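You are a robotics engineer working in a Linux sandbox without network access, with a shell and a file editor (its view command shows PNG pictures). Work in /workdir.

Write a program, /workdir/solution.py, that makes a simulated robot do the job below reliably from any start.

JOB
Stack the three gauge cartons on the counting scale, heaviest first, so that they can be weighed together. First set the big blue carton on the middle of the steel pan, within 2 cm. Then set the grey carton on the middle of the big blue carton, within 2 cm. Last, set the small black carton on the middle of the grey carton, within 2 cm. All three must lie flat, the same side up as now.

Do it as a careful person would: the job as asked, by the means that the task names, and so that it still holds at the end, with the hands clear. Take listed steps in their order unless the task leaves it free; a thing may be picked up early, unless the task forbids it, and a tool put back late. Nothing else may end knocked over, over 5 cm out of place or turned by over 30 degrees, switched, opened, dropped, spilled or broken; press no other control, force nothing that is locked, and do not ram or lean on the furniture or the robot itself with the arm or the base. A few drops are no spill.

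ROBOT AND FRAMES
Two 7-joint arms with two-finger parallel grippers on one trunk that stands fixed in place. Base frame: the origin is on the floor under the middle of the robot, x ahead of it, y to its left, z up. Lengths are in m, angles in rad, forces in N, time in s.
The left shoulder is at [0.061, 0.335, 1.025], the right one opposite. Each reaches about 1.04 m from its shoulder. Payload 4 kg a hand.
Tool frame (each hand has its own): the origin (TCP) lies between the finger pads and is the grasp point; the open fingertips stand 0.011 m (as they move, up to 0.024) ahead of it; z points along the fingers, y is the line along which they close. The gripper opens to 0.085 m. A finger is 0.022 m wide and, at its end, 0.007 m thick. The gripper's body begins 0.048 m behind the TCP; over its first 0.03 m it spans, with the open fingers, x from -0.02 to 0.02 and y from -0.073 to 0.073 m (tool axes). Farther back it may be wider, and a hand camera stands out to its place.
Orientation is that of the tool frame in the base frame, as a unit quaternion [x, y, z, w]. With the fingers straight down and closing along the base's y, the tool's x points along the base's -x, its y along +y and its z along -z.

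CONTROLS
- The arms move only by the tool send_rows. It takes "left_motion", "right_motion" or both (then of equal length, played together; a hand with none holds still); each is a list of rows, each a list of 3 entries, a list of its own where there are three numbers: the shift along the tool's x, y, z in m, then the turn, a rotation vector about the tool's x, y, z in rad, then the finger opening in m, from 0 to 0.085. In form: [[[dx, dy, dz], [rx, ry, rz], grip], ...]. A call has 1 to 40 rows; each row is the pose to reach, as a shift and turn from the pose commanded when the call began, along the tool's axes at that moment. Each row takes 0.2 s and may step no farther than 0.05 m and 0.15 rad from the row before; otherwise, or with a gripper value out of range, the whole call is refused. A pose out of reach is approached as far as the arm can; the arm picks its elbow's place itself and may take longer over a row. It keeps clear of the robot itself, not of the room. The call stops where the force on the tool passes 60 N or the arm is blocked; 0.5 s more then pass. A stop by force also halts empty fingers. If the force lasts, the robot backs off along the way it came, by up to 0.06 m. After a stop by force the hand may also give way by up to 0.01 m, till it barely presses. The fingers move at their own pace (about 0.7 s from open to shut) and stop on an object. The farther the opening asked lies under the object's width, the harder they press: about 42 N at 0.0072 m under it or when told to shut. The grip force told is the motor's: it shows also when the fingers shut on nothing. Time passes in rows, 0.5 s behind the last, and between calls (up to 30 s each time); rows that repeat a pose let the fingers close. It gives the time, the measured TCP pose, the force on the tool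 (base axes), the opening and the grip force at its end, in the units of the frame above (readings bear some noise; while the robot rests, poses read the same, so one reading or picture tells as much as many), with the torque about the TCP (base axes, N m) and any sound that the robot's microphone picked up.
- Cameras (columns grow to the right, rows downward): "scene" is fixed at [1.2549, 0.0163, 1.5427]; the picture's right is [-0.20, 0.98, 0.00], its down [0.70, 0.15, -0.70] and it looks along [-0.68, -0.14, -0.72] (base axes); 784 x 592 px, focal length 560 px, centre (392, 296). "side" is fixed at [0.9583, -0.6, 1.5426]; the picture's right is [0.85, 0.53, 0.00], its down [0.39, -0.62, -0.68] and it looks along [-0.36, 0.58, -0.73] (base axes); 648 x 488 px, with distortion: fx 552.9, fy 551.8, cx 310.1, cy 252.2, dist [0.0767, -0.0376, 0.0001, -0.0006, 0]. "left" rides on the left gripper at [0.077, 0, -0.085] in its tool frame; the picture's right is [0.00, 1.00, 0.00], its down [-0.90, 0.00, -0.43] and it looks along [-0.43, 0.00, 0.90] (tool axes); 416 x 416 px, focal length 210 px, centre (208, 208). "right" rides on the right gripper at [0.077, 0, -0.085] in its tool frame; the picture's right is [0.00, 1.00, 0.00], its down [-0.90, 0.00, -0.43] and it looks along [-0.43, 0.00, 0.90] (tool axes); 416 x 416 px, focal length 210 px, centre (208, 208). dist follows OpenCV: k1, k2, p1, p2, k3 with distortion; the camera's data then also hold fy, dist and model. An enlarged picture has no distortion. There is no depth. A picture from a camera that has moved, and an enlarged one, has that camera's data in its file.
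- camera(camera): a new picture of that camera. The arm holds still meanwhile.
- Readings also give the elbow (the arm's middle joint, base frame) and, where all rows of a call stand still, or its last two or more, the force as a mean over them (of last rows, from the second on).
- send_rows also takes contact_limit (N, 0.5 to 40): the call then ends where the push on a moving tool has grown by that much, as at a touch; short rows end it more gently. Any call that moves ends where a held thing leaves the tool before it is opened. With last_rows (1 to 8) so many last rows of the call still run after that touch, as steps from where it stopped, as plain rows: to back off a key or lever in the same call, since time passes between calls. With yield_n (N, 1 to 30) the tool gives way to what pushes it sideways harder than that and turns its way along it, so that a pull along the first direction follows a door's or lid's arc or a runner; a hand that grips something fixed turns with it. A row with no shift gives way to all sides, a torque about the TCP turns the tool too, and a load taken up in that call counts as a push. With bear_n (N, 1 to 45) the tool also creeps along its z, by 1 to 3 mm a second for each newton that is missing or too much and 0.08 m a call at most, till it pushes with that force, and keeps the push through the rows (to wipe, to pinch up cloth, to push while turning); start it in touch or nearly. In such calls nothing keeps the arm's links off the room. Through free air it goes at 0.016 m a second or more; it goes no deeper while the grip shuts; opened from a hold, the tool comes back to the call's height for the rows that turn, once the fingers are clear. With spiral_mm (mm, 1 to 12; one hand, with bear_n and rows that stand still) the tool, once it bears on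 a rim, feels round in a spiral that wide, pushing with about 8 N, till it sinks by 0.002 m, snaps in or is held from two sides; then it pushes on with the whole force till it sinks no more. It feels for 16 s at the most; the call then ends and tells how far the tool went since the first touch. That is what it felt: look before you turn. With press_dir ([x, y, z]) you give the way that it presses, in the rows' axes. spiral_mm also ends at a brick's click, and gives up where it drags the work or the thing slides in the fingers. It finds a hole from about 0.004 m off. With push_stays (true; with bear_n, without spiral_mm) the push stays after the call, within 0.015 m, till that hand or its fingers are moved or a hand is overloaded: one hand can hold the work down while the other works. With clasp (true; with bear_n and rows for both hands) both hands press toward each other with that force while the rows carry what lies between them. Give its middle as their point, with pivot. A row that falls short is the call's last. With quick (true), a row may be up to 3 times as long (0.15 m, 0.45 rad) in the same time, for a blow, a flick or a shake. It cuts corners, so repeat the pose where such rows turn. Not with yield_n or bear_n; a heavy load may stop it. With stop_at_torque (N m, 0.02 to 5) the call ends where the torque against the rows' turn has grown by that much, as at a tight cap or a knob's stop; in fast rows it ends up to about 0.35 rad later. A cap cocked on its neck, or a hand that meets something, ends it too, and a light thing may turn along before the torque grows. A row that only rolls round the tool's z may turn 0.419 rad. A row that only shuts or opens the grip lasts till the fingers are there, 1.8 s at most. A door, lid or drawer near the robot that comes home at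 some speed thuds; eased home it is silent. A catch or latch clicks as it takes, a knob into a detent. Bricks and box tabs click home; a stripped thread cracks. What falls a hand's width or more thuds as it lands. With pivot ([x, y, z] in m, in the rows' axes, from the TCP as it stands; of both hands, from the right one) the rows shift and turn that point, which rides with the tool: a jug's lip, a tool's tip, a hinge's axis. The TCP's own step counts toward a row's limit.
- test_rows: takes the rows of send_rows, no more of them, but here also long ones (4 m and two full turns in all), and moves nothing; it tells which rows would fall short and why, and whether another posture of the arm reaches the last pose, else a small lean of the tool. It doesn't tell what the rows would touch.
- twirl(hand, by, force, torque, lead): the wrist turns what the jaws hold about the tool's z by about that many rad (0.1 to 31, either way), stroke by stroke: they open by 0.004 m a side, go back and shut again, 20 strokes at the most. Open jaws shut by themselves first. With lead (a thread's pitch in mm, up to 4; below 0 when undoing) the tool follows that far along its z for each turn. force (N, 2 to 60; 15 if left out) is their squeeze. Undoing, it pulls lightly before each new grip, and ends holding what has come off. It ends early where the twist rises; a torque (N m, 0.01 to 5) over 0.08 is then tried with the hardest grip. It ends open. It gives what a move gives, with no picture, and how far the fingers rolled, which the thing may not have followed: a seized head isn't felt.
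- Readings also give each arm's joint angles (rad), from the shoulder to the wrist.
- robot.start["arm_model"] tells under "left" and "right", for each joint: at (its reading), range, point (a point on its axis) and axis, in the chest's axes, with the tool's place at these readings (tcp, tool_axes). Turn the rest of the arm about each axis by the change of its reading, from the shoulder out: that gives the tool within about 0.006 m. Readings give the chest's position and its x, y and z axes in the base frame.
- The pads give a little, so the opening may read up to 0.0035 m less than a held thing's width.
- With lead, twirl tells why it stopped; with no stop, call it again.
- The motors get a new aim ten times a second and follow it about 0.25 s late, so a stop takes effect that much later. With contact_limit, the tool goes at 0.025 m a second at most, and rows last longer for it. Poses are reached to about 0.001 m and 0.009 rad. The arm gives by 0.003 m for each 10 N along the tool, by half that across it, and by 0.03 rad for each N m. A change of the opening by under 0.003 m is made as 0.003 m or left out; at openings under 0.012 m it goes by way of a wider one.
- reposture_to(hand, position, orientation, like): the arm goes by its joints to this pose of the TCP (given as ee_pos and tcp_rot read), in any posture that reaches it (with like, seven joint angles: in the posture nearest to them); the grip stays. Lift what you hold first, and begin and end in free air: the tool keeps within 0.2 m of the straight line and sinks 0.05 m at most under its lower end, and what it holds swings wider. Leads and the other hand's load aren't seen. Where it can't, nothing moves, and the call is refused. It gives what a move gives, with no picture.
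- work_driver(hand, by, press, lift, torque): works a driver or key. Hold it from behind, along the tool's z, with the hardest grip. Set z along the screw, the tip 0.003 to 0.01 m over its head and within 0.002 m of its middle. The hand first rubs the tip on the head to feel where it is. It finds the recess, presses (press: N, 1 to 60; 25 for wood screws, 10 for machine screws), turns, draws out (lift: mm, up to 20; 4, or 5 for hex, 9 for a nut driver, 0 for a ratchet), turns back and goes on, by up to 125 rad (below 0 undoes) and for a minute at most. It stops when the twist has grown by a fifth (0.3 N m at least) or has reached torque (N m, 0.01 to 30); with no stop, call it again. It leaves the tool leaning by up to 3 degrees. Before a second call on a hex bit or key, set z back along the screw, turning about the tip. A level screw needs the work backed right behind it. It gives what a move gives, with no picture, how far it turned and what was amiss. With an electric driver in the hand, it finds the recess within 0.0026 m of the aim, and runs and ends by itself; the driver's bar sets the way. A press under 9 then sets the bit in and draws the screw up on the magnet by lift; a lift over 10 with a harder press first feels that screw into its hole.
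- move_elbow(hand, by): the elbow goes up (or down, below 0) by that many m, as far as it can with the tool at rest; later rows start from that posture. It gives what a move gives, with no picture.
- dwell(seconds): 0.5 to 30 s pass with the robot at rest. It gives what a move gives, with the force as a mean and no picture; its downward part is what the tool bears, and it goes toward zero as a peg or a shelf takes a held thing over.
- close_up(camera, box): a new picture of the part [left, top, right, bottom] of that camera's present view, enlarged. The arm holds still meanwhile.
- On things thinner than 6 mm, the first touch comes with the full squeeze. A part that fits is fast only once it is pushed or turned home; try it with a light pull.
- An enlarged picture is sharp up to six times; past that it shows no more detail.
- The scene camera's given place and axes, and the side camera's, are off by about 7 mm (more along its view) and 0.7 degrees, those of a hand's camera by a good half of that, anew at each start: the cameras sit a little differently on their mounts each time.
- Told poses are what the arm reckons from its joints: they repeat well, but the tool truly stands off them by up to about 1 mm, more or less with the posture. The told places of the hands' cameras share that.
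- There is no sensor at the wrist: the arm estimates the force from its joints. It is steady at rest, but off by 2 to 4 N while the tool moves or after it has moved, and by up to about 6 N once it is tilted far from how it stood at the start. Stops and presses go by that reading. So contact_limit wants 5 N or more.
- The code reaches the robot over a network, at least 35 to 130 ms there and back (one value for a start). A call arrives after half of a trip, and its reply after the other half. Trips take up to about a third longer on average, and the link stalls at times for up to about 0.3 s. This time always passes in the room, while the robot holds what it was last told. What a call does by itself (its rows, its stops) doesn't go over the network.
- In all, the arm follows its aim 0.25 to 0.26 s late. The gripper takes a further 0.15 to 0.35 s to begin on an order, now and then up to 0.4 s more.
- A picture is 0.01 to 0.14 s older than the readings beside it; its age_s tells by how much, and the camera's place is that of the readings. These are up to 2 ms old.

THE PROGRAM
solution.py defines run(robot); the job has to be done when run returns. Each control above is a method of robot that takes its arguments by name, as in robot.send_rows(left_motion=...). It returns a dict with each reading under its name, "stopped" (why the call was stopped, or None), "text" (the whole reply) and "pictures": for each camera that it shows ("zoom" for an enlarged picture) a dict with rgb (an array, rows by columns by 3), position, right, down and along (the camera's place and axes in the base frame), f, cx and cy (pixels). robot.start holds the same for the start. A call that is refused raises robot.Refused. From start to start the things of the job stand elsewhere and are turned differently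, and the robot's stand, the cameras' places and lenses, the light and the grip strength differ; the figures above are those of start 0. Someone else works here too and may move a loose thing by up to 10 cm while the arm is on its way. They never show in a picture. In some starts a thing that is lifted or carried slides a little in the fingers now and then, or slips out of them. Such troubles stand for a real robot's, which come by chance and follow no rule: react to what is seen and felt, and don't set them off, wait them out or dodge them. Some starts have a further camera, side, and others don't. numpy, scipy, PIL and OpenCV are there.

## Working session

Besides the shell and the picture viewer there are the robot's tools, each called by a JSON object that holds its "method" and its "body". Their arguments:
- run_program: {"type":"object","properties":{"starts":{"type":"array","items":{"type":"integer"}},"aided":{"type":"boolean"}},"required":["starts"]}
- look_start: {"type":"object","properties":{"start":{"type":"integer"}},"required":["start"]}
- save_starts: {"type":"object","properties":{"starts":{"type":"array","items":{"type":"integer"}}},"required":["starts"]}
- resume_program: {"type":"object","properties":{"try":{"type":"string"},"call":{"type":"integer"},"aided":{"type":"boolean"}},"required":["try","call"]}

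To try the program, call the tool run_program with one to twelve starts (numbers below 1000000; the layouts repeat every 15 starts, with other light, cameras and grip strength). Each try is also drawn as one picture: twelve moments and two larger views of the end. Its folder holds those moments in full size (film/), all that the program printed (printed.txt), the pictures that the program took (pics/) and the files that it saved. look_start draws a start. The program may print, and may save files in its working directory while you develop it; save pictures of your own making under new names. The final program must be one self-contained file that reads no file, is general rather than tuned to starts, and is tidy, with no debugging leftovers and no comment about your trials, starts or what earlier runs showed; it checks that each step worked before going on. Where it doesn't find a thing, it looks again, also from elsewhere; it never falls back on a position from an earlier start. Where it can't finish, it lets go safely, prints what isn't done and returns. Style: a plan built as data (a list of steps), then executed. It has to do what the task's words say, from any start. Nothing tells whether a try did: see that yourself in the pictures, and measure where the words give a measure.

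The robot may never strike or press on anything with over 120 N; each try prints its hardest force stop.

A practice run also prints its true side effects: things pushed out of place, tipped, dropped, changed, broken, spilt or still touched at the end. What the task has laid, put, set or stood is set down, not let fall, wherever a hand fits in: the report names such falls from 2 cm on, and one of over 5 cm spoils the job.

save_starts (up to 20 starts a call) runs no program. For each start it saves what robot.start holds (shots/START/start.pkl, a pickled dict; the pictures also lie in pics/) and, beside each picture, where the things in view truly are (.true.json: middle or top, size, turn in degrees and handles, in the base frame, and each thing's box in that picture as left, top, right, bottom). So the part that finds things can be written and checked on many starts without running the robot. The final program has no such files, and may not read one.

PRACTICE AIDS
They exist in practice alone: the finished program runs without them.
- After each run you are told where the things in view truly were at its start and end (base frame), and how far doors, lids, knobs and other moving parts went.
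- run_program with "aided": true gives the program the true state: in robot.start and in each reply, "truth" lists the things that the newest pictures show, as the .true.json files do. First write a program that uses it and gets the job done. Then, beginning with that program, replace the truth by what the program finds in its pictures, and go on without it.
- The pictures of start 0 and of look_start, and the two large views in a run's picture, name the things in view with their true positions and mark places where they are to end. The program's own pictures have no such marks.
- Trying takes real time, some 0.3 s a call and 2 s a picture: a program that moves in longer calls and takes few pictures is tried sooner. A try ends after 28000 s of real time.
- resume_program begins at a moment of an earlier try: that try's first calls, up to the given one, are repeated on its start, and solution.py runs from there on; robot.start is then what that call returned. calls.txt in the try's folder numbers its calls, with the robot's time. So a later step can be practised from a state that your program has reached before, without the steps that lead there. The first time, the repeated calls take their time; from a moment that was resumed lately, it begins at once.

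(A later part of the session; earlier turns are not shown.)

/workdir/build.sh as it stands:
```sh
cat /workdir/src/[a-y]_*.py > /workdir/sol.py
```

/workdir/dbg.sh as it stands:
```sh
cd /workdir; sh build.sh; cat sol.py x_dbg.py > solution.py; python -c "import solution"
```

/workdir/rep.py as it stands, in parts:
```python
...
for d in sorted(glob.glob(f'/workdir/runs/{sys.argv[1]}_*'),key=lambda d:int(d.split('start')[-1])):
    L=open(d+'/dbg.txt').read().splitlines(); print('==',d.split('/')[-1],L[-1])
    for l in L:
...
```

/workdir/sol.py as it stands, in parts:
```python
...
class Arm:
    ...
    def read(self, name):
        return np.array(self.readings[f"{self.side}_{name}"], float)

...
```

{"method": "run_program", "body": {"starts": [105,106,107,108,109,110,111,112,113,114,115,116], "aided": false}}

```text
start 105: the program ran to its end; ended at 183 s after 115 calls; force stops 0; side effects: none; picture: runs/012_start105/film.png
truly, at the start (base frame, m): gauge carton middle [0.525, -0.097, 0.822], turned -45.0 degrees; counting scale pan top [0.849, 0.029, 0.888], turned -45.0 degrees; gauge carton middle [0.632, -0.181, 0.817], turned -45.0 degrees; gauge carton middle [0.701, -0.372, 0.809], turned -45.0 degrees; counting scale tare button middle [0.639, -0.054, 0.847], slid to -0.0 (shut 0.0, open 0.003); counting scale one piece button middle [0.688, -0.104, 0.847], slid to -0.0 (shut 0.0, open 0.003)
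truly, at the end (base frame, m): gauge carton middle [0.845, 0.025, 0.909], turned -45.0 degrees; counting scale pan top [0.849, 0.029, 0.887], turned -45.0 degrees; gauge carton middle [0.849, 0.028, 0.949], turned -44.0 degrees; gauge carton middle [0.848, 0.028, 0.975], turned -45.0 degrees
truly, parts that move: counting scale tare button slides from 0 (shut) to 3 (open) mm: -0 at the start, -0 to -0 on the way, -0 at the end; counting scale one piece button slides from 0 (shut) to 3 (open) mm: -0 at the start, -0 to -0 on the way, -0 at the end; counting scale power switch turns from 0 (shut) to 70 (open) degrees: 0 at the start, 0 to 0 on the way, 0 at the end; scale pan slides from -2 (shut) to 6 (open) mm: -0 at the start, -0 to 1.6 on the way, 1.2 at the end; first sorting bench top drawer slides from 0 (shut) to 380 (open) mm: 0 at the start, 0 to 0 on the way, 0 at the end; first sorting bench middle drawer slides from 0 (shut) to 380 (open) mm: 0 at the start, 0 to 0 on the way, 0 at the end

start 106: the program ran to its end; ended at 285 s after 159 calls; force stops 0; side effects: none; picture: runs/012_start106/film.png
truly, at the start (base frame, m): gauge carton middle [0.374, -0.367, 0.822], turned -90.0 degrees; counting scale pan top [0.67, -0.53, 0.888], turned -90.0 degrees; gauge carton middle [0.376, -0.44, 0.817], turned -90.0 degrees; gauge carton middle [0.566, -0.719, 0.809], turned -90.0 degrees; counting scale tare button middle [0.463, -0.44, 0.847], slid to -0.0 (shut 0.0, open 0.003); counting scale one piece button middle [0.463, -0.51, 0.847], slid to -0.0 (shut 0.0, open 0.003); counting scale power switch middle [0.455, -0.61, 0.845], turned to 0.0 degrees (shut 0.0, open 70.0)
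truly, at the end (base frame, m): gauge carton middle [0.663, -0.531, 0.909], turned -89.0 degrees; gauge carton middle [0.667, -0.531, 0.949], turned -89.0 degrees; gauge carton middle [0.665, -0.533, 0.975], turned -90.0 degrees; counting scale tare button middle [0.463, -0.44, 0.847], slid to -0.0 (shut 0.0, open 0.003); counting scale one piece button middle [0.463, -0.51, 0.847], slid to -0.0 (shut 0.0, open 0.003); counting scale power switch middle [0.455, -0.61, 0.845], turned to 0.0 degrees (shut 0.0, open 70.0)
truly, parts that move: counting scale tare button slides from 0 (shut) to 3 (open) mm: -0 at the start, -0 to -0 on the way, -0 at the end; counting scale one piece button slides from 0 (shut) to 3 (open) mm: -0 at the start, -0 to -0 on the way, -0 at the end; counting scale power switch turns from 0 (shut) to 70 (open) degrees: 0 at the start, 0 to 0 on the way, 0 at the end; scale pan slides from -2 (shut) to 6 (open) mm: -0 at the start, -0 to 1.7 on the way, 1.2 at the end; first sorting bench top drawer slides from 0 (shut) to 380 (open) mm: 0 at the start, 0 to 0 on the way, 0 at the end; first sorting bench middle drawer slides from 0 (shut) to 380 (open) mm: 0 at the start, 0 to 0 on the way, 0 at the end
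set the blue carton on the middle of the pan: the right arm did not arrive (stopped in row 4 (right hand): the held thing left the tool; the commanded pose is now the measured one)
set the grey carton on the blue one: the arm cannot carry the grey carton with this grasp

start 107: the program ran to its end; ended at 297 s after 186 calls; force stops 0; side effects: none; picture: runs/012_start107/film.png
truly, at the start (base frame, m): gauge carton middle [0.448, -0.098, 0.822], turned -45.0 degrees; counting scale pan top [0.778, 0.099, 0.888], turned -45.0 degrees; gauge carton middle [0.532, -0.155, 0.817], turned -45.0 degrees; gauge carton middle [0.731, -0.239, 0.809], turned -45.0 degrees; counting scale tare button middle [0.568, 0.016, 0.847], slid to -0.0 (shut 0.0, open 0.003); counting scale one piece button middle [0.617, -0.033, 0.847], slid to -0.0 (shut 0.0, open 0.003); counting scale power switch middle [0.682, -0.109, 0.845], turned to 0.0 degrees (shut 0.0, open 70.0); scale pan middle [0.778, 0.099, 0.883], slid to -0.0 (shut -0.002, open 0.006)
truly, at the end (base frame, m): gauge carton middle [0.776, 0.095, 0.909], turned -45.0 degrees; counting scale pan top [0.778, 0.099, 0.887], turned -45.0 degrees; gauge carton middle [0.781, 0.097, 0.949], turned -45.0 degrees; gauge carton middle [0.782, 0.096, 0.975], turned -44.0 degrees
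truly, parts that move: counting scale tare button slides from 0 (shut) to 3 (open) mm: -0 at the start, -0 to -0 on the way, -0 at the end; counting scale one piece button slides from 0 (shut) to 3 (open) mm: -0 at the start, -0 to -0 on the way, -0 at the end; counting scale power switch turns from 0 (shut) to 70 (open) degrees: 0 at the start, 0 to 0 on the way, 0 at the end; scale pan slides from -2 (shut) to 6 (open) mm: -0 at the start, -0 to 1.6 on the way, 1.2 at the end; first sorting bench top drawer slides from 0 (shut) to 380 (open) mm: 0 at the start, 0 to 0 on the way, 0 at the end
set the blue carton on the middle of the pan: the blue carton is no longer where it was
set the grey carton on the blue one: the right arm did not arrive (stopped in row 6 (right hand): the held thing left the tool; the commanded pose is now the measured one)
set the grey carton on the blue one: the right arm did not arrive (stopped in row 4 (right hand): the held thing left the tool; the commanded pose is now the measured one)

start 108: the program ran to its end; ended at 212 s after 132 calls; force stops 0; side effects: none; picture: runs/012_start108/film.png
truly, at the start (base frame, m): gauge carton middle [0.514, 0.102, 0.824], turned -45.0 degrees; counting scale pan top [0.813, 0.135, 0.888], turned -45.0 degrees; gauge carton middle [0.508, -0.054, 0.817], turned -45.0 degrees; gauge carton middle [0.677, -0.082, 0.809], turned -45.0 degrees; counting scale tare button middle [0.603, 0.052, 0.847], slid to -0.0 (shut 0.0, open 0.003); counting scale one piece button middle [0.653, 0.002, 0.847], slid to -0.0 (shut 0.0, open 0.003); counting scale power switch middle [0.718, -0.074, 0.845], turned to 0.0 degrees (shut 0.0, open 70.0); large hex nut middle [0.744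, -0.216, 0.812], turned -70.0 degrees; scale pan middle [0.813, 0.135, 0.883], slid to -0.0 (shut -0.002, open 0.006)
truly, at the end (base frame, m): gauge carton middle [0.809, 0.13, 0.909], turned -45.0 degrees; counting scale pan top [0.813, 0.135, 0.887], turned -45.0 degrees; gauge carton middle [0.813, 0.133, 0.949], turned -45.0 degrees; gauge carton middle [0.812, 0.133, 0.975], turned -46.0 degrees
truly, parts that move: counting scale tare button slides from 0 (shut) to 3 (open) mm: -0 at the start, -0 to -0 on the way, -0 at the end; counting scale one piece button slides from 0 (shut) to 3 (open) mm: -0 at the start, -0 to -0 on the way, -0 at the end; counting scale power switch turns from 0 (shut) to 70 (open) degrees: 0 at the start, 0 to 0 on the way, 0 at the end; scale pan slides from -2 (shut) to 6 (open) mm: -0 at the start, -0 to 1.6 on the way, 1.2 at the end; first sorting bench top drawer slides from 0 (shut) to 380 (open) mm: 0 at the start, 0 to 0 on the way, 0 at the end
set the black carton on the grey one: the right arm did not arrive (stopped in row 1 (right hand): the held thing left the tool; the commanded pose is now the measured one)

start 109: the program ran to its end; ended at 234 s after 144 calls; force stops 0; side effects: none; picture: runs/012_start109/film.png
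truly, at the start (base frame, m): gauge carton middle [0.583, -0.094, 0.822], turned -45.0 degrees; counting scale pan top [0.884, 0.064, 0.888], turned -45.0 degrees; gauge carton middle [0.714, -0.174, 0.817], turned -45.0 degrees; gauge carton middle [0.74, -0.275, 0.809], turned -45.0 degrees; counting scale tare button middle [0.674, -0.019, 0.847], slid to -0.0 (shut 0.0, open 0.003); counting scale one piece button middle [0.723, -0.068, 0.847], slid to -0.0 (shut 0.0, open 0.003)
truly, at the end (base frame, m): gauge carton middle [0.879, 0.062, 0.909], turned -85.0 degrees; counting scale pan top [0.884, 0.064, 0.887], turned -45.0 degrees; gauge carton middle [0.884, 0.062, 0.949], turned -79.0 degrees; gauge carton middle [0.882, 0.061, 0.975], turned -80.0 degrees
truly, parts that move: counting scale tare button slides from 0 (shut) to 3 (open) mm: -0 at the start, -0 to -0 on the way, -0 at the end; counting scale one piece button slides from 0 (shut) to 3 (open) mm: -0 at the start, -0 to -0 on the way, -0 at the end; counting scale power switch turns from 0 (shut) to 70 (open) degrees: 0 at the start, 0 to 0 on the way, 0 at the end; scale pan slides from -2 (shut) to 6 (open) mm: -0 at the start, -0 to 1.6 on the way, 1.2 at the end; first sorting bench top drawer slides from 0 (shut) to 380 (open) mm: 0 at the start, 0 to 0 on the way, 0 at the end; first sorting bench middle drawer slides from 0 (shut) to 380 (open) mm: 0 at the start, 0 to 0 on the way, 0 at the end

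start 110: the program ran to its end; ended at 288 s after 168 calls; force stops 0; side effects: none; picture: runs/012_start110/film.png
truly, at the start (base frame, m): gauge carton middle [0.664, 0.115, 0.824], turned -45.0 degrees; counting scale pan top [0.884, 0.064, 0.888], turned -45.0 degrees; gauge carton middle [0.661, -0.159, 0.817], turned -45.0 degrees; gauge carton middle [0.782, -0.195, 0.809], turned -45.0 degrees; counting scale tare button middle [0.674, -0.019, 0.847], slid to -0.0 (shut 0.0, open 0.003); counting scale one piece button middle [0.723, -0.068, 0.847], slid to -0.0 (shut 0.0, open 0.003)
truly, at the end (base frame, m): gauge carton middle [0.88, 0.062, 0.909], turned -80.0 degrees; counting scale pan top [0.884, 0.064, 0.887], turned -45.0 degrees; gauge carton middle [0.884, 0.062, 0.949], turned -79.0 degrees; gauge carton middle [0.882, 0.064, 0.975], turned -79.0 degrees
truly, parts that move: counting scale tare button slides from 0 (shut) to 3 (open) mm: -0 at the start, -0 to -0 on the way, -0 at the end; counting scale one piece button slides from 0 (shut) to 3 (open) mm: -0 at the start, -0 to -0 on the way, -0 at the end; counting scale power switch turns from 0 (shut) to 70 (open) degrees: 0 at the start, 0 to 0 on the way, 0 at the end; scale pan slides from -2 (shut) to 6 (open) mm: -0 at the start, -0 to 1.6 on the way, 1.2 at the end; first sorting bench top drawer slides from 0 (shut) to 380 (open) mm: 0 at the start, 0 to 0 on the way, 0 at the end
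set the blue carton on the middle of the pan: the blue carton is no longer where it was

start 111: the program ran to its end; ended at 278 s after 176 calls; force stops 0; side effects: none; picture: runs/012_start111/film.png
truly, at the start (base frame, m): gauge carton middle [0.505, -0.027, 0.822], turned -45.0 degrees; counting scale pan top [0.848, 0.099, 0.888], turned -45.0 degrees; gauge carton middle [0.646, -0.114, 0.817], turned -45.0 degrees; gauge carton middle [0.677, -0.196, 0.809], turned -45.0 degrees; counting scale tare button middle [0.639, 0.017, 0.847], slid to -0.0 (shut 0.0, open 0.003); counting scale one piece button middle [0.688, -0.033, 0.847], slid to -0.0 (shut 0.0, open 0.003); counting scale power switch middle [0.753, -0.109, 0.845], turned to 0.0 degrees (shut 0.0, open 70.0); large hex nut middle [0.819, -0.29, 0.812], turned -70.0 degrees
truly, at the end (base frame, m): gauge carton middle [0.846, 0.093, 0.909], turned -60.0 degrees; counting scale pan top [0.848, 0.099, 0.887], turned -45.0 degrees; gauge carton middle [0.85, 0.095, 0.949], turned -60.0 degrees; gauge carton middle [0.85, 0.095, 0.975], turned -61.0 degrees
truly, parts that move: counting scale tare button slides from 0 (shut) to 3 (open) mm: -0 at the start, -0 to -0 on the way, -0 at the end; counting scale one piece button slides from 0 (shut) to 3 (open) mm: -0 at the start, -0 to -0 on the way, -0 at the end; counting scale power switch turns from 0 (shut) to 70 (open) degrees: 0 at the start, 0 to 0 on the way, 0 at the end; scale pan slides from -2 (shut) to 6 (open) mm: -0 at the start, -0 to 1.6 on the way, 1.2 at the end; first sorting bench top drawer slides from 0 (shut) to 380 (open) mm: 0 at the start, 0 to 0 on the way, 0 at the end
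set the blue carton on the middle of the pan: the left arm did not arrive (stopped in row 6 (left hand): the held thing left the tool; the commanded pose is now the measured one)
set the grey carton on the blue one: the right arm did not arrive (stopped in row 5 (right hand): the held thing left the tool; the commanded pose is now the measured one)

start 112: the program ran to its end; ended at 273 s after 170 calls; force stops 0; side effects: none; picture: runs/012_start112/film.png
truly, at the start (base frame, m): gauge carton middle [0.619, 0.049, 0.822], turned -45.0 degrees; counting scale pan top [0.919, 0.099, 0.888], turned -45.0 degrees; gauge carton middle [0.66, -0.07, 0.817], turned -45.0 degrees; gauge carton middle [0.791, -0.237, 0.809], turned -45.0 degrees
truly, at the end (base frame, m): gauge carton middle [0.916, 0.097, 0.909], turned -95.0 degrees; counting scale pan top [0.919, 0.099, 0.887], turned -45.0 degrees; gauge carton middle [0.92, 0.095, 0.949], turned -94.0 degrees; gauge carton middle [0.919, 0.096, 0.975], turned -94.0 degrees
truly, parts that move: counting scale tare button slides from 0 (shut) to 3 (open) mm: -0 at the start, -0 to -0 on the way, -0 at the end; counting scale one piece button slides from 0 (shut) to 3 (open) mm: -0 at the start, -0 to -0 on the way, -0 at the end; counting scale power switch turns from 0 (shut) to 70 (open) degrees: 0 at the start, 0 to 0 on the way, 0 at the end; scale pan slides from -2 (shut) to 6 (open) mm: -0 at the start, -0 to 1.6 on the way, 1.2 at the end; first sorting bench top drawer slides from 0 (shut) to 380 (open) mm: 0 at the start, 0 to 0 on the way, 0 at the end; first sorting bench middle drawer slides from 0 (shut) to 380 (open) mm: 0 at the start, 0 to 0 on the way,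 0 at the end

start 113: the program ran to its end; ended at 199 s after 115 calls; force stops 0; side effects: none; picture: runs/012_start113/film.png
truly, at the start (base frame, m): gauge carton middle [0.516, -0.157, 0.822], turned -45.0 degrees; counting scale pan top [0.849, 0.029, 0.888], turned -45.0 degrees; gauge carton middle [0.596, -0.214, 0.817], turned -45.0 degrees; gauge carton middle [0.677, -0.28, 0.809], turned -45.0 degrees; counting scale one piece button middle [0.688, -0.104, 0.847], slid to -0.0 (shut 0.0, open 0.003); counting scale tare button middle [0.639, -0.054, 0.847], slid to -0.0 (shut 0.0, open 0.003); counting scale power switch middle [0.753, -0.18, 0.845], turned to 0.0 degrees (shut 0.0, open 70.0); large hex nut middle [0.781, -0.324, 0.812], turned -70.0 degrees
truly, at the end (base frame, m): gauge carton middle [0.844, 0.024, 0.909], turned -45.0 degrees; counting scale pan top [0.849, 0.029, 0.887], turned -45.0 degrees; gauge carton middle [0.849, 0.026, 0.949], turned -45.0 degrees; gauge carton middle [0.849, 0.025, 0.975], turned -45.0 degrees
truly, parts that move: counting scale one piece button slides from 0 (shut) to 3 (open) mm: -0 at the start, -0 to -0 on the way, -0 at the end; counting scale tare button slides from 0 (shut) to 3 (open) mm: -0 at the start, -0 to -0 on the way, -0 at the end; counting scale power switch turns from 0 (shut) to 70 (open) degrees: 0 at the start, 0 to 0 on the way, 0 at the end; scale pan slides from -2 (shut) to 6 (open) mm: -0 at the start, -0 to 1.6 on the way, 1.2 at the end; first sorting bench top drawer slides from 0 (shut) to 380 (open) mm: 0 at the start, 0 to 0 on the way, 0 at the end; first sorting bench middle drawer slides from 0 (shut) to 380 (open) mm: 0 at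 the start, 0 to 0 on the way, 0 at the end

start 114: the program ran to its end; ended at 266 s after 156 calls; force stops 0; side effects: none; picture: runs/012_start114/film.png
truly, at the start (base frame, m): gauge carton middle [0.518, 0.023, 0.822], turned -45.0 degrees; counting scale pan top [0.848, 0.099, 0.888], turned -45.0 degrees; gauge carton middle [0.699, -0.169, 0.817], turned -45.0 degrees; gauge carton middle [0.744, -0.216, 0.809], turned -45.0 degrees; counting scale tare button middle [0.639, 0.017, 0.847], slid to -0.0 (shut 0.0, open 0.003); counting scale one piece button middle [0.688, -0.033, 0.847], slid to -0.0 (shut 0.0, open 0.003); counting scale power switch middle [0.753, -0.109, 0.845], turned to 0.0 degrees (shut 0.0, open 70.0)
truly, at the end (base frame, m): gauge carton middle [0.853, 0.103, 0.909], turned 120.0 degrees; counting scale pan top [0.848, 0.099, 0.887], turned -45.0 degrees; gauge carton middle [0.848, 0.101, 0.949], turned -59.0 degrees; gauge carton middle [0.848, 0.1, 0.975], turned -60.0 degrees
truly, parts that move: counting scale tare button slides from 0 (shut) to 3 (open) mm: -0 at the start, -0 to -0 on the way, -0 at the end; counting scale one piece button slides from 0 (shut) to 3 (open) mm: -0 at the start, -0 to -0 on the way, -0 at the end; counting scale power switch turns from 0 (shut) to 70 (open) degrees: 0 at the start, 0 to 0 on the way, 0 at the end; scale pan slides from -2 (shut) to 6 (open) mm: -0 at the start, -0 to 1.6 on the way, 1.2 at the end; first sorting bench top drawer slides from 0 (shut) to 380 (open) mm: 0 at the start, 0 to 0 on the way, 0 at the end
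set the grey carton on the blue one: the grey carton is no longer where it was

start 115: the program ran to its end; ended at 268 s after 150 calls; force stops 0; side effects: none; picture: runs/012_start115/film.png
truly, at the start (base frame, m): gauge carton middle [0.51, 0.11, 0.822], turned -45.0 degrees; counting scale pan top [0.848, 0.17, 0.888], turned -45.0 degrees; gauge carton middle [0.546, -0.042, 0.817], turned -45.0 degrees; gauge carton middle [0.688, -0.09, 0.809], turned -45.0 degrees; counting scale tare button middle [0.638, 0.087, 0.847], slid to -0.0 (shut 0.0, open 0.003)
truly, at the end (base frame, m): gauge carton middle [0.844, 0.164, 0.909], turned -50.0 degrees; counting scale pan top [0.848, 0.17, 0.887], turned -45.0 degrees; gauge carton middle [0.846, 0.166, 0.949], turned -49.0 degrees; gauge carton middle [0.847, 0.167, 0.975], turned -49.0 degrees
truly, parts that move: counting scale tare button slides from 0 (shut) to 3 (open) mm: -0 at the start, -0 to -0 on the way, -0 at the end; counting scale one piece button slides from 0 (shut) to 3 (open) mm: -0 at the start, -0 to -0 on the way, -0 at the end; counting scale power switch turns from 0 (shut) to 70 (open) degrees: 0 at the start, 0 to 0 on the way, 0 at the end; scale pan slides from -2 (shut) to 6 (open) mm: -0 at the start, -0 to 1.7 on the way, 1.2 at the end; first sorting bench top drawer slides from 0 (shut) to 380 (open) mm: 0 at the start, 0 to 0 on the way, 0 at the end

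start 116: the program ran to its end; ended at 216 s after 142 calls; force stops 0; side effects: none; picture: runs/012_start116/film.png
truly, at the start (base frame, m): gauge carton middle [0.537, -0.086, 0.822], turned -45.0 degrees; counting scale pan top [0.813, 0.064, 0.888], turned -45.0 degrees; gauge carton middle [0.542, -0.198, 0.817], turned -45.0 degrees; gauge carton middle [0.779, -0.21, 0.811], turned -45.0 degrees; counting scale tare button middle [0.603, -0.019, 0.847], slid to -0.0 (shut 0.0, open 0.003); counting scale one piece button middle [0.653, -0.069, 0.847], slid to -0.0 (shut 0.0, open 0.003); counting scale power switch middle [0.718, -0.145, 0.845], turned to 0.0 degrees (shut 0.0, open 70.0)
truly, at the end (base frame, m): gauge carton middle [0.812, 0.059, 0.909], turned -44.0 degrees; counting scale pan top [0.813, 0.064, 0.887], turned -45.0 degrees; gauge carton middle [0.816, 0.063, 0.949], turned -45.0 degrees; gauge carton middle [0.817, 0.062, 0.975], turned -46.0 degrees
truly, parts that move: counting scale tare button slides from 0 (shut) to 3 (open) mm: -0 at the start, -0 to -0 on the way, -0 at the end; counting scale one piece button slides from 0 (shut) to 3 (open) mm: -0 at the start, -0 to -0 on the way, -0 at the end; counting scale power switch turns from 0 (shut) to 70 (open) degrees: 0 at the start, 0 to 0 on the way, 0 at the end; scale pan slides from -2 (shut) to 6 (open) mm: -0 at the start, -0 to 1.7 on the way, 1.2 at the end; first sorting bench top drawer slides from 0 (shut) to 380 (open) mm: 0 at the start, 0 to 0 on the way, 0 at the end
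set the blue carton on the middle of the pan: the blue carton is no longer where it was
set the grey carton on the blue one: the right arm did not arrive (stopped in row 4 (right hand): the held thing left the tool; the commanded pose is now the measured one)
```

View /workdir/runs/012_start107/film.png

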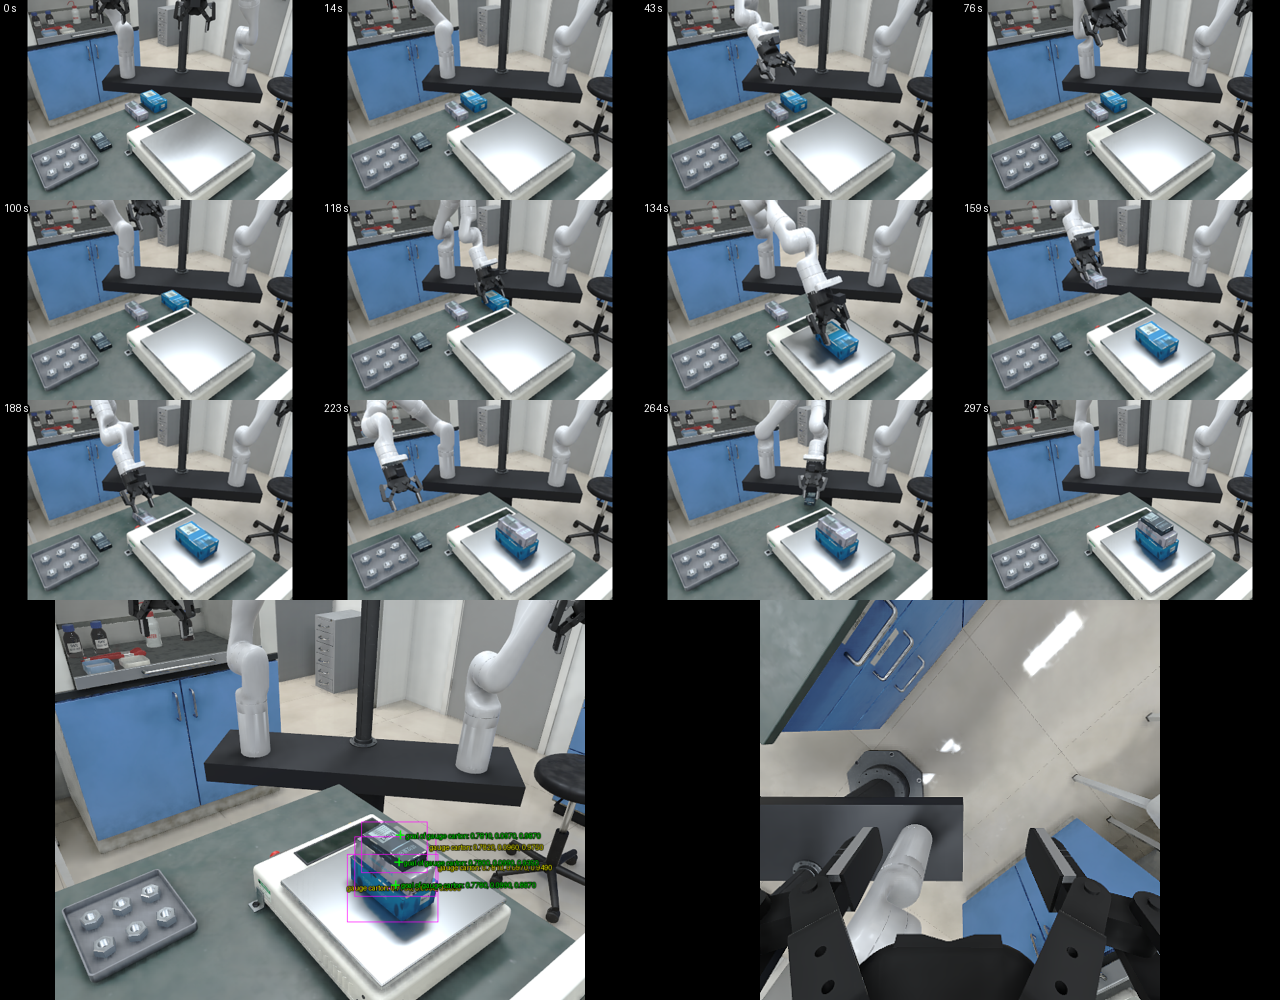

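```bash
cd /workdir; ls runs/012_start107; head -c 1500 runs/012_start107/calls.txt; grep -n -B4 -A2 "left the tool" runs/012_start107/calls.txt | cut -c1-260
```

```text
calls.txt
film
film.png
pics
printed.txt
solution.py
1 4.8 s send_rows
2 7.1 s send_rows
3 7.2 s camera
4 7.4 s camera
5 14.3 s send_rows
6 25.7 s reposture_to
7 26.6 s send_rows
8 26.7 s camera
9 26.9 s test_rows
10 29.7 s send_rows
11 29.9 s camera
12 36.5 s test_rows
13 38.1 s send_rows
14 38.3 s camera
15 38.4 s test_rows
16 40.0 s send_rows
17 40.2 s camera
18 40.3 s test_rows
19 43.3 s send_rows
20 43.4 s camera
21 43.6 s test_rows
22 47.0 s send_rows
23 47.2 s camera
24 47.4 s test_rows
25 48.8 s send_rows
26 49.0 s camera
27 49.1 s test_rows
28 51.7 s send_rows
29 51.9 s camera
30 52.0 s test_rows
31 53.5 s send_rows
32 53.6 s camera
33 75.8 s send_rows
34 75.9 s camera
35 76.1 s camera
36 83.7 s test_rows
37 86.7 s send_rows
38 86.8 s camera
39 88.3 s test_rows
40 90.4 s send_rows
41 93.6 s send_rows
42 100.5 s reposture_to
43 104.2 s send_rows
44 104.4 s test_rows
45 104.5 s camera
46 106.3 s send_rows
47 106.5 s test_rows
48 108.2 s send_rows
49 108.3 s camera
50 109.5 s test_rows
51 111.4 s send_rows
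52 111.5 s camera
53 112.4 s test_rows
54 114.9 s send_rows
55 115.0 s test_rows
56 115.2 s camera
57 116.2 s send_rows
58 118.4 s send_rows
59 118.6 s camera
60 119.9 s send_rows
61 121.7 s send_rows
62 123.2 s send_rows
63 123.4 s test_rows
64 127.0 s send_rows
65 127.1 s camera
66 129.6 s send_rows
67 133.8 s send_rows
68 135.4 s send_rows
69 137.6 s send_rows
70 139.2 s send_rows
71 139.3 s test_rows
72 141.2 s send_rows
73 141.3 s camera
74 142.0 s test_rows
75 145.7 s send_rows
76 145.8 s camera
77 147.0 s test_ro
```

```bash
cd /workdir; cat > t28.py <<'E'
import glob,re
for d in sorted(glob.glob('runs/0[01][0-9]_*')):
    try: L=open(d+'/dbg.txt').read().splitlines()
    except: continue
    if not d.startswith(('runs/007','runs/01')): continue
    out=[]
    for i,l in enumerate(L):
        if l.startswith('PICK'):
            seg=[]
            for m in L[i+1:]:
                if m.startswith(('PICK','FIND','RECOVER')): break
                seg.append(m)
            g=[(float(x.group(1)),float(x.group(2))) for x in (re.search(r' w ([\d.]+) g ([\d.]+)',m) for m in seg) if x and float(x.group(2))>3]
            if not g: continue
            slip=any('left the tool' in m for m in seg)
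            out.append(f"{l.split()[1][:3]}:{l.split()[3][4:]}:{g[0][1]:.0f}N{'*SLIP*' if slip else ''}")
    print(d[5:],*out)
E
python t28.py; grep -B12 -A3 "send.*left the tool" runs/011_start*/dbg.txt | cut -c1-220 | sed 's/runs\/011_start//; s/\/dbg.txt//' | head -60
```

```text
007_start1 blu:12:18N gre:12:18N bla:12:18N
007_start11 blu:40:13N gre:40:13N bla:40:13N
007_start14 blu:48:23N gre:48:22N bla:52:19N
007_start2 blu:32:15N gre:40:15N bla:20:14N bla:40:12N
007_start3 blu:44:22N gre:44:23N gre:44:23N bla:44:19N
007_start5
007_start7 blu:60:21N
007_start9 blu:44:19N
010_start10 blu:44:21N gre:48:21N bla:52:22N
010_start13 blu:44:15N*SLIP* blu:44:15N gre:48:15N*SLIP* gre:48:15N bla:44:14N
010_start14 blu:12:22N blu:64:22N gre:48:23N bla:48:19N
010_start4 blu:32:23N blu:48:22N gre:48:21N bla:8:22N bla:52:21N
010_start5 blu:68:14N gre:48:14N bla:48:13N
010_start6 blu:-44:20N gre:44:21N bla:48:20N
010_start7 blu:52:21N gre:44:22N bla:40:20N bla:44:21N
010_start9 blu:-44:18N gre:44:21N bla:48:17N bla:60:18N
011_start15 blu:48:17N gre:44:16N bla:44:14N
011_start16 blu:12:17N gre:12:18N bla:40:17N
011_start17 blu:40:14N gre:40:17N bla:40:13N
011_start18 blu:52:18N gre:44:17N bla:44:17N
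011_start19 blu:48:18N gre:48:22N bla:52:17N
011_start20 blu:60:15N gre:48:16N bla:52:13N
011_start21 blu:-44:14N gre:44:14N bla:48:11N
011_start22 blu:60:15N gre:48:15N*SLIP* gre:48:15N bla:64:14N
011_start23 blu:44:13N gre:40:18N bla:40:13N
011_start24 blu:-44:21N gre:44:21N bla:56:21N
011_start26 blu:40:15N gre:40:17N bla:36:14N
011_start27 blu:48:14N gre:44:14N bla:44:13N
22-FIND grey cpu38
22-    pic#25 left
22-  measure grey [ 82. 100.] [659.6 -70.4 833.6] yaw-45 err[-0.  -0.6 -0.4] tilt 0/0
22-  measure black [ 86.3 100. ] [ 789.3 -235.3  817.5] yaw-45 err[-2.3 -0.  -0.5] tilt 0/0
22-PICK grey left tilt48 [ 0.  -4.6 -2.7] w2.62 open0.065 out[0. 0. 0.] goal[918.3  97.1 966.5] cpu39
22-    pic#26 left
22-  measure grey [ 78.9 100. ] [660.3 -70.4 833.6] yaw-45 err[ 0.5 -0.1 -0.4] tilt 0/0
22-    send l t162 [657.5 -73.5 830.3] w 0.0651 g 0.0 f [1.0, 1.1, -2.5] 
22-  feel_down -0.6
22-    pic#27 left
22-  measure grey [ 77.3 100. ] [660.2 -70.1 833.6] yaw-45 err[ 0.2  0.  -0.4] tilt 0/0
22-    send l t163 [657.4 -73.4 831.7] w 0.0497 g 15.1 f [0.1, 1.6, -0.4] 
22:    send l t165 [657.8 -73.3 865.4] w 0.0451 g 0.0 f [2.0, 0.8, -2.0] stopped in row 6 (left hand): the held thing left the tool; the commanded pose is now the 
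22-  !move: the left arm did not arrive (stopped in row 6 (left hand): the held thing left the tool; the commanded pose is now the measured one)
22-  !pick: the left arm did not arrive (stopped in row 6 (left hand): the held thing left the tool; the commanded pose is now the measured one)
22-RECOVER  cpu39
```

```bash
cd /workdir; sh dbg.sh; cp sol.py good_v1.py
```

```text
(no output)
```

{"method": "run_program", "body": {"starts": [106,107,108,111,116], "aided": true}}

```text
start 106: the program ran to its end; ended at 424 s after 227 calls; force stops 0; side effects: none; picture: runs/013_start106/film.png
truly, at the start (base frame, m): gauge carton middle [0.374, -0.367, 0.822], turned -90.0 degrees; counting scale pan top [0.67, -0.53, 0.888], turned -90.0 degrees; gauge carton middle [0.376, -0.44, 0.817], turned -90.0 degrees; gauge carton middle [0.566, -0.719, 0.809], turned -90.0 degrees; counting scale tare button middle [0.463, -0.44, 0.847], slid to -0.0 (shut 0.0, open 0.003); counting scale one piece button middle [0.463, -0.51, 0.847], slid to -0.0 (shut 0.0, open 0.003); counting scale power switch middle [0.455, -0.61, 0.845], turned to 0.0 degrees (shut 0.0, open 70.0)
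truly, at the end (base frame, m): gauge carton middle [0.675, -0.53, 0.909], turned 90.0 degrees; counting scale pan top [0.67, -0.53, 0.887], turned -90.0 degrees; gauge carton middle [0.675, -0.53, 0.949], turned 90.0 degrees; gauge carton middle [0.674, -0.53, 0.975], turned -91.0 degrees; counting scale tare button middle [0.463, -0.44, 0.847], slid to -0.0 (shut 0.0, open 0.003); counting scale one piece button middle [0.463, -0.51, 0.847], slid to -0.0 (shut 0.0, open 0.003); counting scale power switch middle [0.455, -0.61, 0.845], turned to 0.0 degrees (shut 0.0, open 70.0)
truly, parts that move: counting scale tare button slides from 0 (shut) to 3 (open) mm: -0 at the start, -0 to -0 on the way, -0 at the end; counting scale one piece button slides from 0 (shut) to 3 (open) mm: -0 at the start, -0 to -0 on the way, -0 at the end; counting scale power switch turns from 0 (shut) to 70 (open) degrees: 0 at the start, 0 to 0 on the way, 0 at the end; scale pan slides from -2 (shut) to 6 (open) mm: -0 at the start, -0 to 1.7 on the way, 1.2 at the end; first sorting bench top drawer slides from 0 (shut) to 380 (open) mm: 0 at the start, 0 to 0 on the way, 0 at the end; first sorting bench middle drawer slides from 0 (shut) to 380 (open) mm: 0 at the start, 0 to 0 on the way, 0 at the end
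set the blue carton on the middle of the pan: the right arm did not arrive (stopped in row 6 (right hand): the held thing left the tool; the commanded pose is now the measured one)
set the blue carton on the middle of the pan: the blue carton is no longer where it was
set the blue carton on the middle of the pan: the right arm did not arrive (stopped in row 4 (right hand): the held thing left the tool; the commanded pose is now the measured one)
set the grey carton on the blue one: the right arm did not arrive (stopped in row 7 (right hand): the held thing left the tool; the commanded pose is now the measured one)
set the black carton on the grey one: the right arm did not arrive (stopped in row 5 (right hand): the held thing left the tool; the commanded pose is now the measured one)

start 107: the program ran to its end; ended at 271 s after 155 calls; force stops 0; side effects: none; picture: runs/013_start107/film.png
truly, at the start (base frame, m): gauge carton middle [0.448, -0.098, 0.822], turned -45.0 degrees; counting scale pan top [0.778, 0.099, 0.888], turned -45.0 degrees; gauge carton middle [0.532, -0.155, 0.817], turned -45.0 degrees; gauge carton middle [0.731, -0.239, 0.809], turned -45.0 degrees; counting scale tare button middle [0.568, 0.016, 0.847], slid to -0.0 (shut 0.0, open 0.003); counting scale one piece button middle [0.617, -0.033, 0.847], slid to -0.0 (shut 0.0, open 0.003); counting scale power switch middle [0.682, -0.109, 0.845], turned to 0.0 degrees (shut 0.0, open 70.0); scale pan middle [0.778, 0.099, 0.883], slid to -0.0 (shut -0.002, open 0.006)
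truly, at the end (base frame, m): gauge carton middle [0.776, 0.095, 0.909], turned -45.0 degrees; counting scale pan top [0.778, 0.099, 0.887], turned -45.0 degrees; gauge carton middle [0.781, 0.098, 0.949], turned -45.0 degrees; gauge carton middle [0.782, 0.097, 0.975], turned -44.0 degrees
truly, parts that move: counting scale tare button slides from 0 (shut) to 3 (open) mm: -0 at the start, -0 to -0 on the way, -0 at the end; counting scale one piece button slides from 0 (shut) to 3 (open) mm: -0 at the start, -0 to -0 on the way, -0 at the end; counting scale power switch turns from 0 (shut) to 70 (open) degrees: 0 at the start, 0 to 0 on the way, 0 at the end; scale pan slides from -2 (shut) to 6 (open) mm: -0 at the start, -0 to 1.5 on the way, 1.2 at the end; first sorting bench top drawer slides from 0 (shut) to 380 (open) mm: 0 at the start, 0 to 0 on the way, 0 at the end
set the blue carton on the middle of the pan: the right arm did not arrive (stopped in row 6 (right hand): the held thing left the tool; the commanded pose is now the measured one)
set the black carton on the grey one: the right arm did not arrive (stopped in row 5 (right hand): the held thing left the tool; the commanded pose is now the measured one)

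start 108: the program ran to its end; ended at 208 s after 126 calls; force stops 0; side effects: none; picture: runs/013_start108/film.png
truly, at the start (base frame, m): gauge carton middle [0.514, 0.102, 0.824], turned -45.0 degrees; counting scale pan top [0.813, 0.135, 0.888], turned -45.0 degrees; gauge carton middle [0.508, -0.054, 0.817], turned -45.0 degrees; gauge carton middle [0.677, -0.082, 0.809], turned -45.0 degrees; counting scale tare button middle [0.603, 0.052, 0.847], slid to -0.0 (shut 0.0, open 0.003); counting scale one piece button middle [0.653, 0.002, 0.847], slid to -0.0 (shut 0.0, open 0.003); counting scale power switch middle [0.718, -0.074, 0.845], turned to 0.0 degrees (shut 0.0, open 70.0); large hex nut middle [0.744, -0.216, 0.812], turned -70.0 degrees; scale pan middle [0.813, 0.135, 0.883], slid to -0.0 (shut -0.002, open 0.006)
truly, at the end (base frame, m): gauge carton middle [0.809, 0.131, 0.909], turned -45.0 degrees; counting scale pan top [0.813, 0.135, 0.887], turned -45.0 degrees; gauge carton middle [0.814, 0.135, 0.949], turned -44.0 degrees; gauge carton middle [0.812, 0.135, 0.975], turned -44.0 degrees
truly, parts that move: counting scale tare button slides from 0 (shut) to 3 (open) mm: -0 at the start, -0 to -0 on the way, -0 at the end; counting scale one piece button slides from 0 (shut) to 3 (open) mm: -0 at the start, -0 to -0 on the way, -0 at the end; counting scale power switch turns from 0 (shut) to 70 (open) degrees: 0 at the start, 0 to 0 on the way, 0 at the end; scale pan slides from -2 (shut) to 6 (open) mm: -0 at the start, -0 to 1.6 on the way, 1.2 at the end; first sorting bench top drawer slides from 0 (shut) to 380 (open) mm: 0 at the start, 0 to 0 on the way, 0 at the end
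set the grey carton on the blue one: the right arm did not arrive (stopped in row 4 (right hand): the held thing left the tool; the commanded pose is now the measured one)

start 111: the program ran to its end; ended at 277 s after 174 calls; force stops 0; side effects: none; picture: runs/013_start111/film.png
truly, at the start (base frame, m): gauge carton middle [0.505, -0.027, 0.822], turned -45.0 degrees; counting scale pan top [0.848, 0.099, 0.888], turned -45.0 degrees; gauge carton middle [0.646, -0.114, 0.817], turned -45.0 degrees; gauge carton middle [0.677, -0.196, 0.809], turned -45.0 degrees; counting scale tare button middle [0.639, 0.017, 0.847], slid to -0.0 (shut 0.0, open 0.003); counting scale one piece button middle [0.688, -0.033, 0.847], slid to -0.0 (shut 0.0, open 0.003); counting scale power switch middle [0.753, -0.109, 0.845], turned to 0.0 degrees (shut 0.0, open 70.0); large hex nut middle [0.819, -0.29, 0.812], turned -70.0 degrees
truly, at the end (base frame, m): gauge carton middle [0.846, 0.094, 0.909], turned -59.0 degrees; counting scale pan top [0.848, 0.099, 0.887], turned -45.0 degrees; gauge carton middle [0.847, 0.096, 0.949], turned -59.0 degrees; gauge carton middle [0.847, 0.096, 0.975], turned -58.0 degrees
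truly, parts that move: counting scale tare button slides from 0 (shut) to 3 (open) mm: -0 at the start, -0 to -0 on the way, -0 at the end; counting scale one piece button slides from 0 (shut) to 3 (open) mm: -0 at the start, -0 to -0 on the way, -0 at the end; counting scale power switch turns from 0 (shut) to 70 (open) degrees: 0 at the start, 0 to 0 on the way, 0 at the end; scale pan slides from -2 (shut) to 6 (open) mm: -0 at the start, -0 to 1.6 on the way, 1.2 at the end; first sorting bench top drawer slides from 0 (shut) to 380 (open) mm: 0 at the start, 0 to 0 on the way, 0 at the end
set the grey carton on the blue one: the right arm did not arrive (stopped in row 6 (right hand): the held thing left the tool; the commanded pose is now the measured one)
set the grey carton on the blue one: the grey carton is no longer where it was

start 116: the program ran to its end; ended at 261 s after 171 calls; force stops 0; side effects: none; picture: runs/013_start116/film.png
truly, at the start (base frame, m): gauge carton middle [0.537, -0.086, 0.822], turned -45.0 degrees; counting scale pan top [0.813, 0.064, 0.888], turned -45.0 degrees; gauge carton middle [0.542, -0.198, 0.817], turned -45.0 degrees; gauge carton middle [0.779, -0.21, 0.811], turned -45.0 degrees; counting scale tare button middle [0.603, -0.019, 0.847], slid to -0.0 (shut 0.0, open 0.003); counting scale one piece button middle [0.653, -0.069, 0.847], slid to -0.0 (shut 0.0, open 0.003); counting scale power switch middle [0.718, -0.145, 0.845], turned to 0.0 degrees (shut 0.0, open 70.0)
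truly, at the end (base frame, m): gauge carton middle [0.812, 0.059, 0.909], turned -44.0 degrees; counting scale pan top [0.813, 0.064, 0.887], turned -45.0 degrees; gauge carton middle [0.817, 0.062, 0.949], turned -44.0 degrees; gauge carton middle [0.816, 0.059, 0.975], turned -45.0 degrees
truly, parts that move: counting scale tare button slides from 0 (shut) to 3 (open) mm: -0 at the start, -0 to -0 on the way, -0 at the end; counting scale one piece button slides from 0 (shut) to 3 (open) mm: -0 at the start, -0 to -0 on the way, -0 at the end; counting scale power switch turns from 0 (shut) to 70 (open) degrees: 0 at the start, 0 to 0 on the way, 0 at the end; scale pan slides from -2 (shut) to 6 (open) mm: -0 at the start, -0 to 1.6 on the way, 1.2 at the end; first sorting bench top drawer slides from 0 (shut) to 380 (open) mm: 0 at the start, 0 to 0 on the way, 0 at the end; first sorting bench middle drawer slides from 0 (shut) to 380 (open) mm: 0 at the start, 0 to 0 on the way, 0 at the end
set the blue carton on the middle of the pan: the right arm did not arrive (stopped in row 5 (right hand): the held thing left the tool; the commanded pose is now the measured one)
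set the black carton on the grey one: the right arm did not arrive (stopped in row 6 (right hand): the held thing left the tool; the commanded pose is now the measured one)
set the black carton on the grey one: the right arm did not arrive (stopped in row 5 (right hand): the held thing left the tool; the commanded pose is now the measured one)
```

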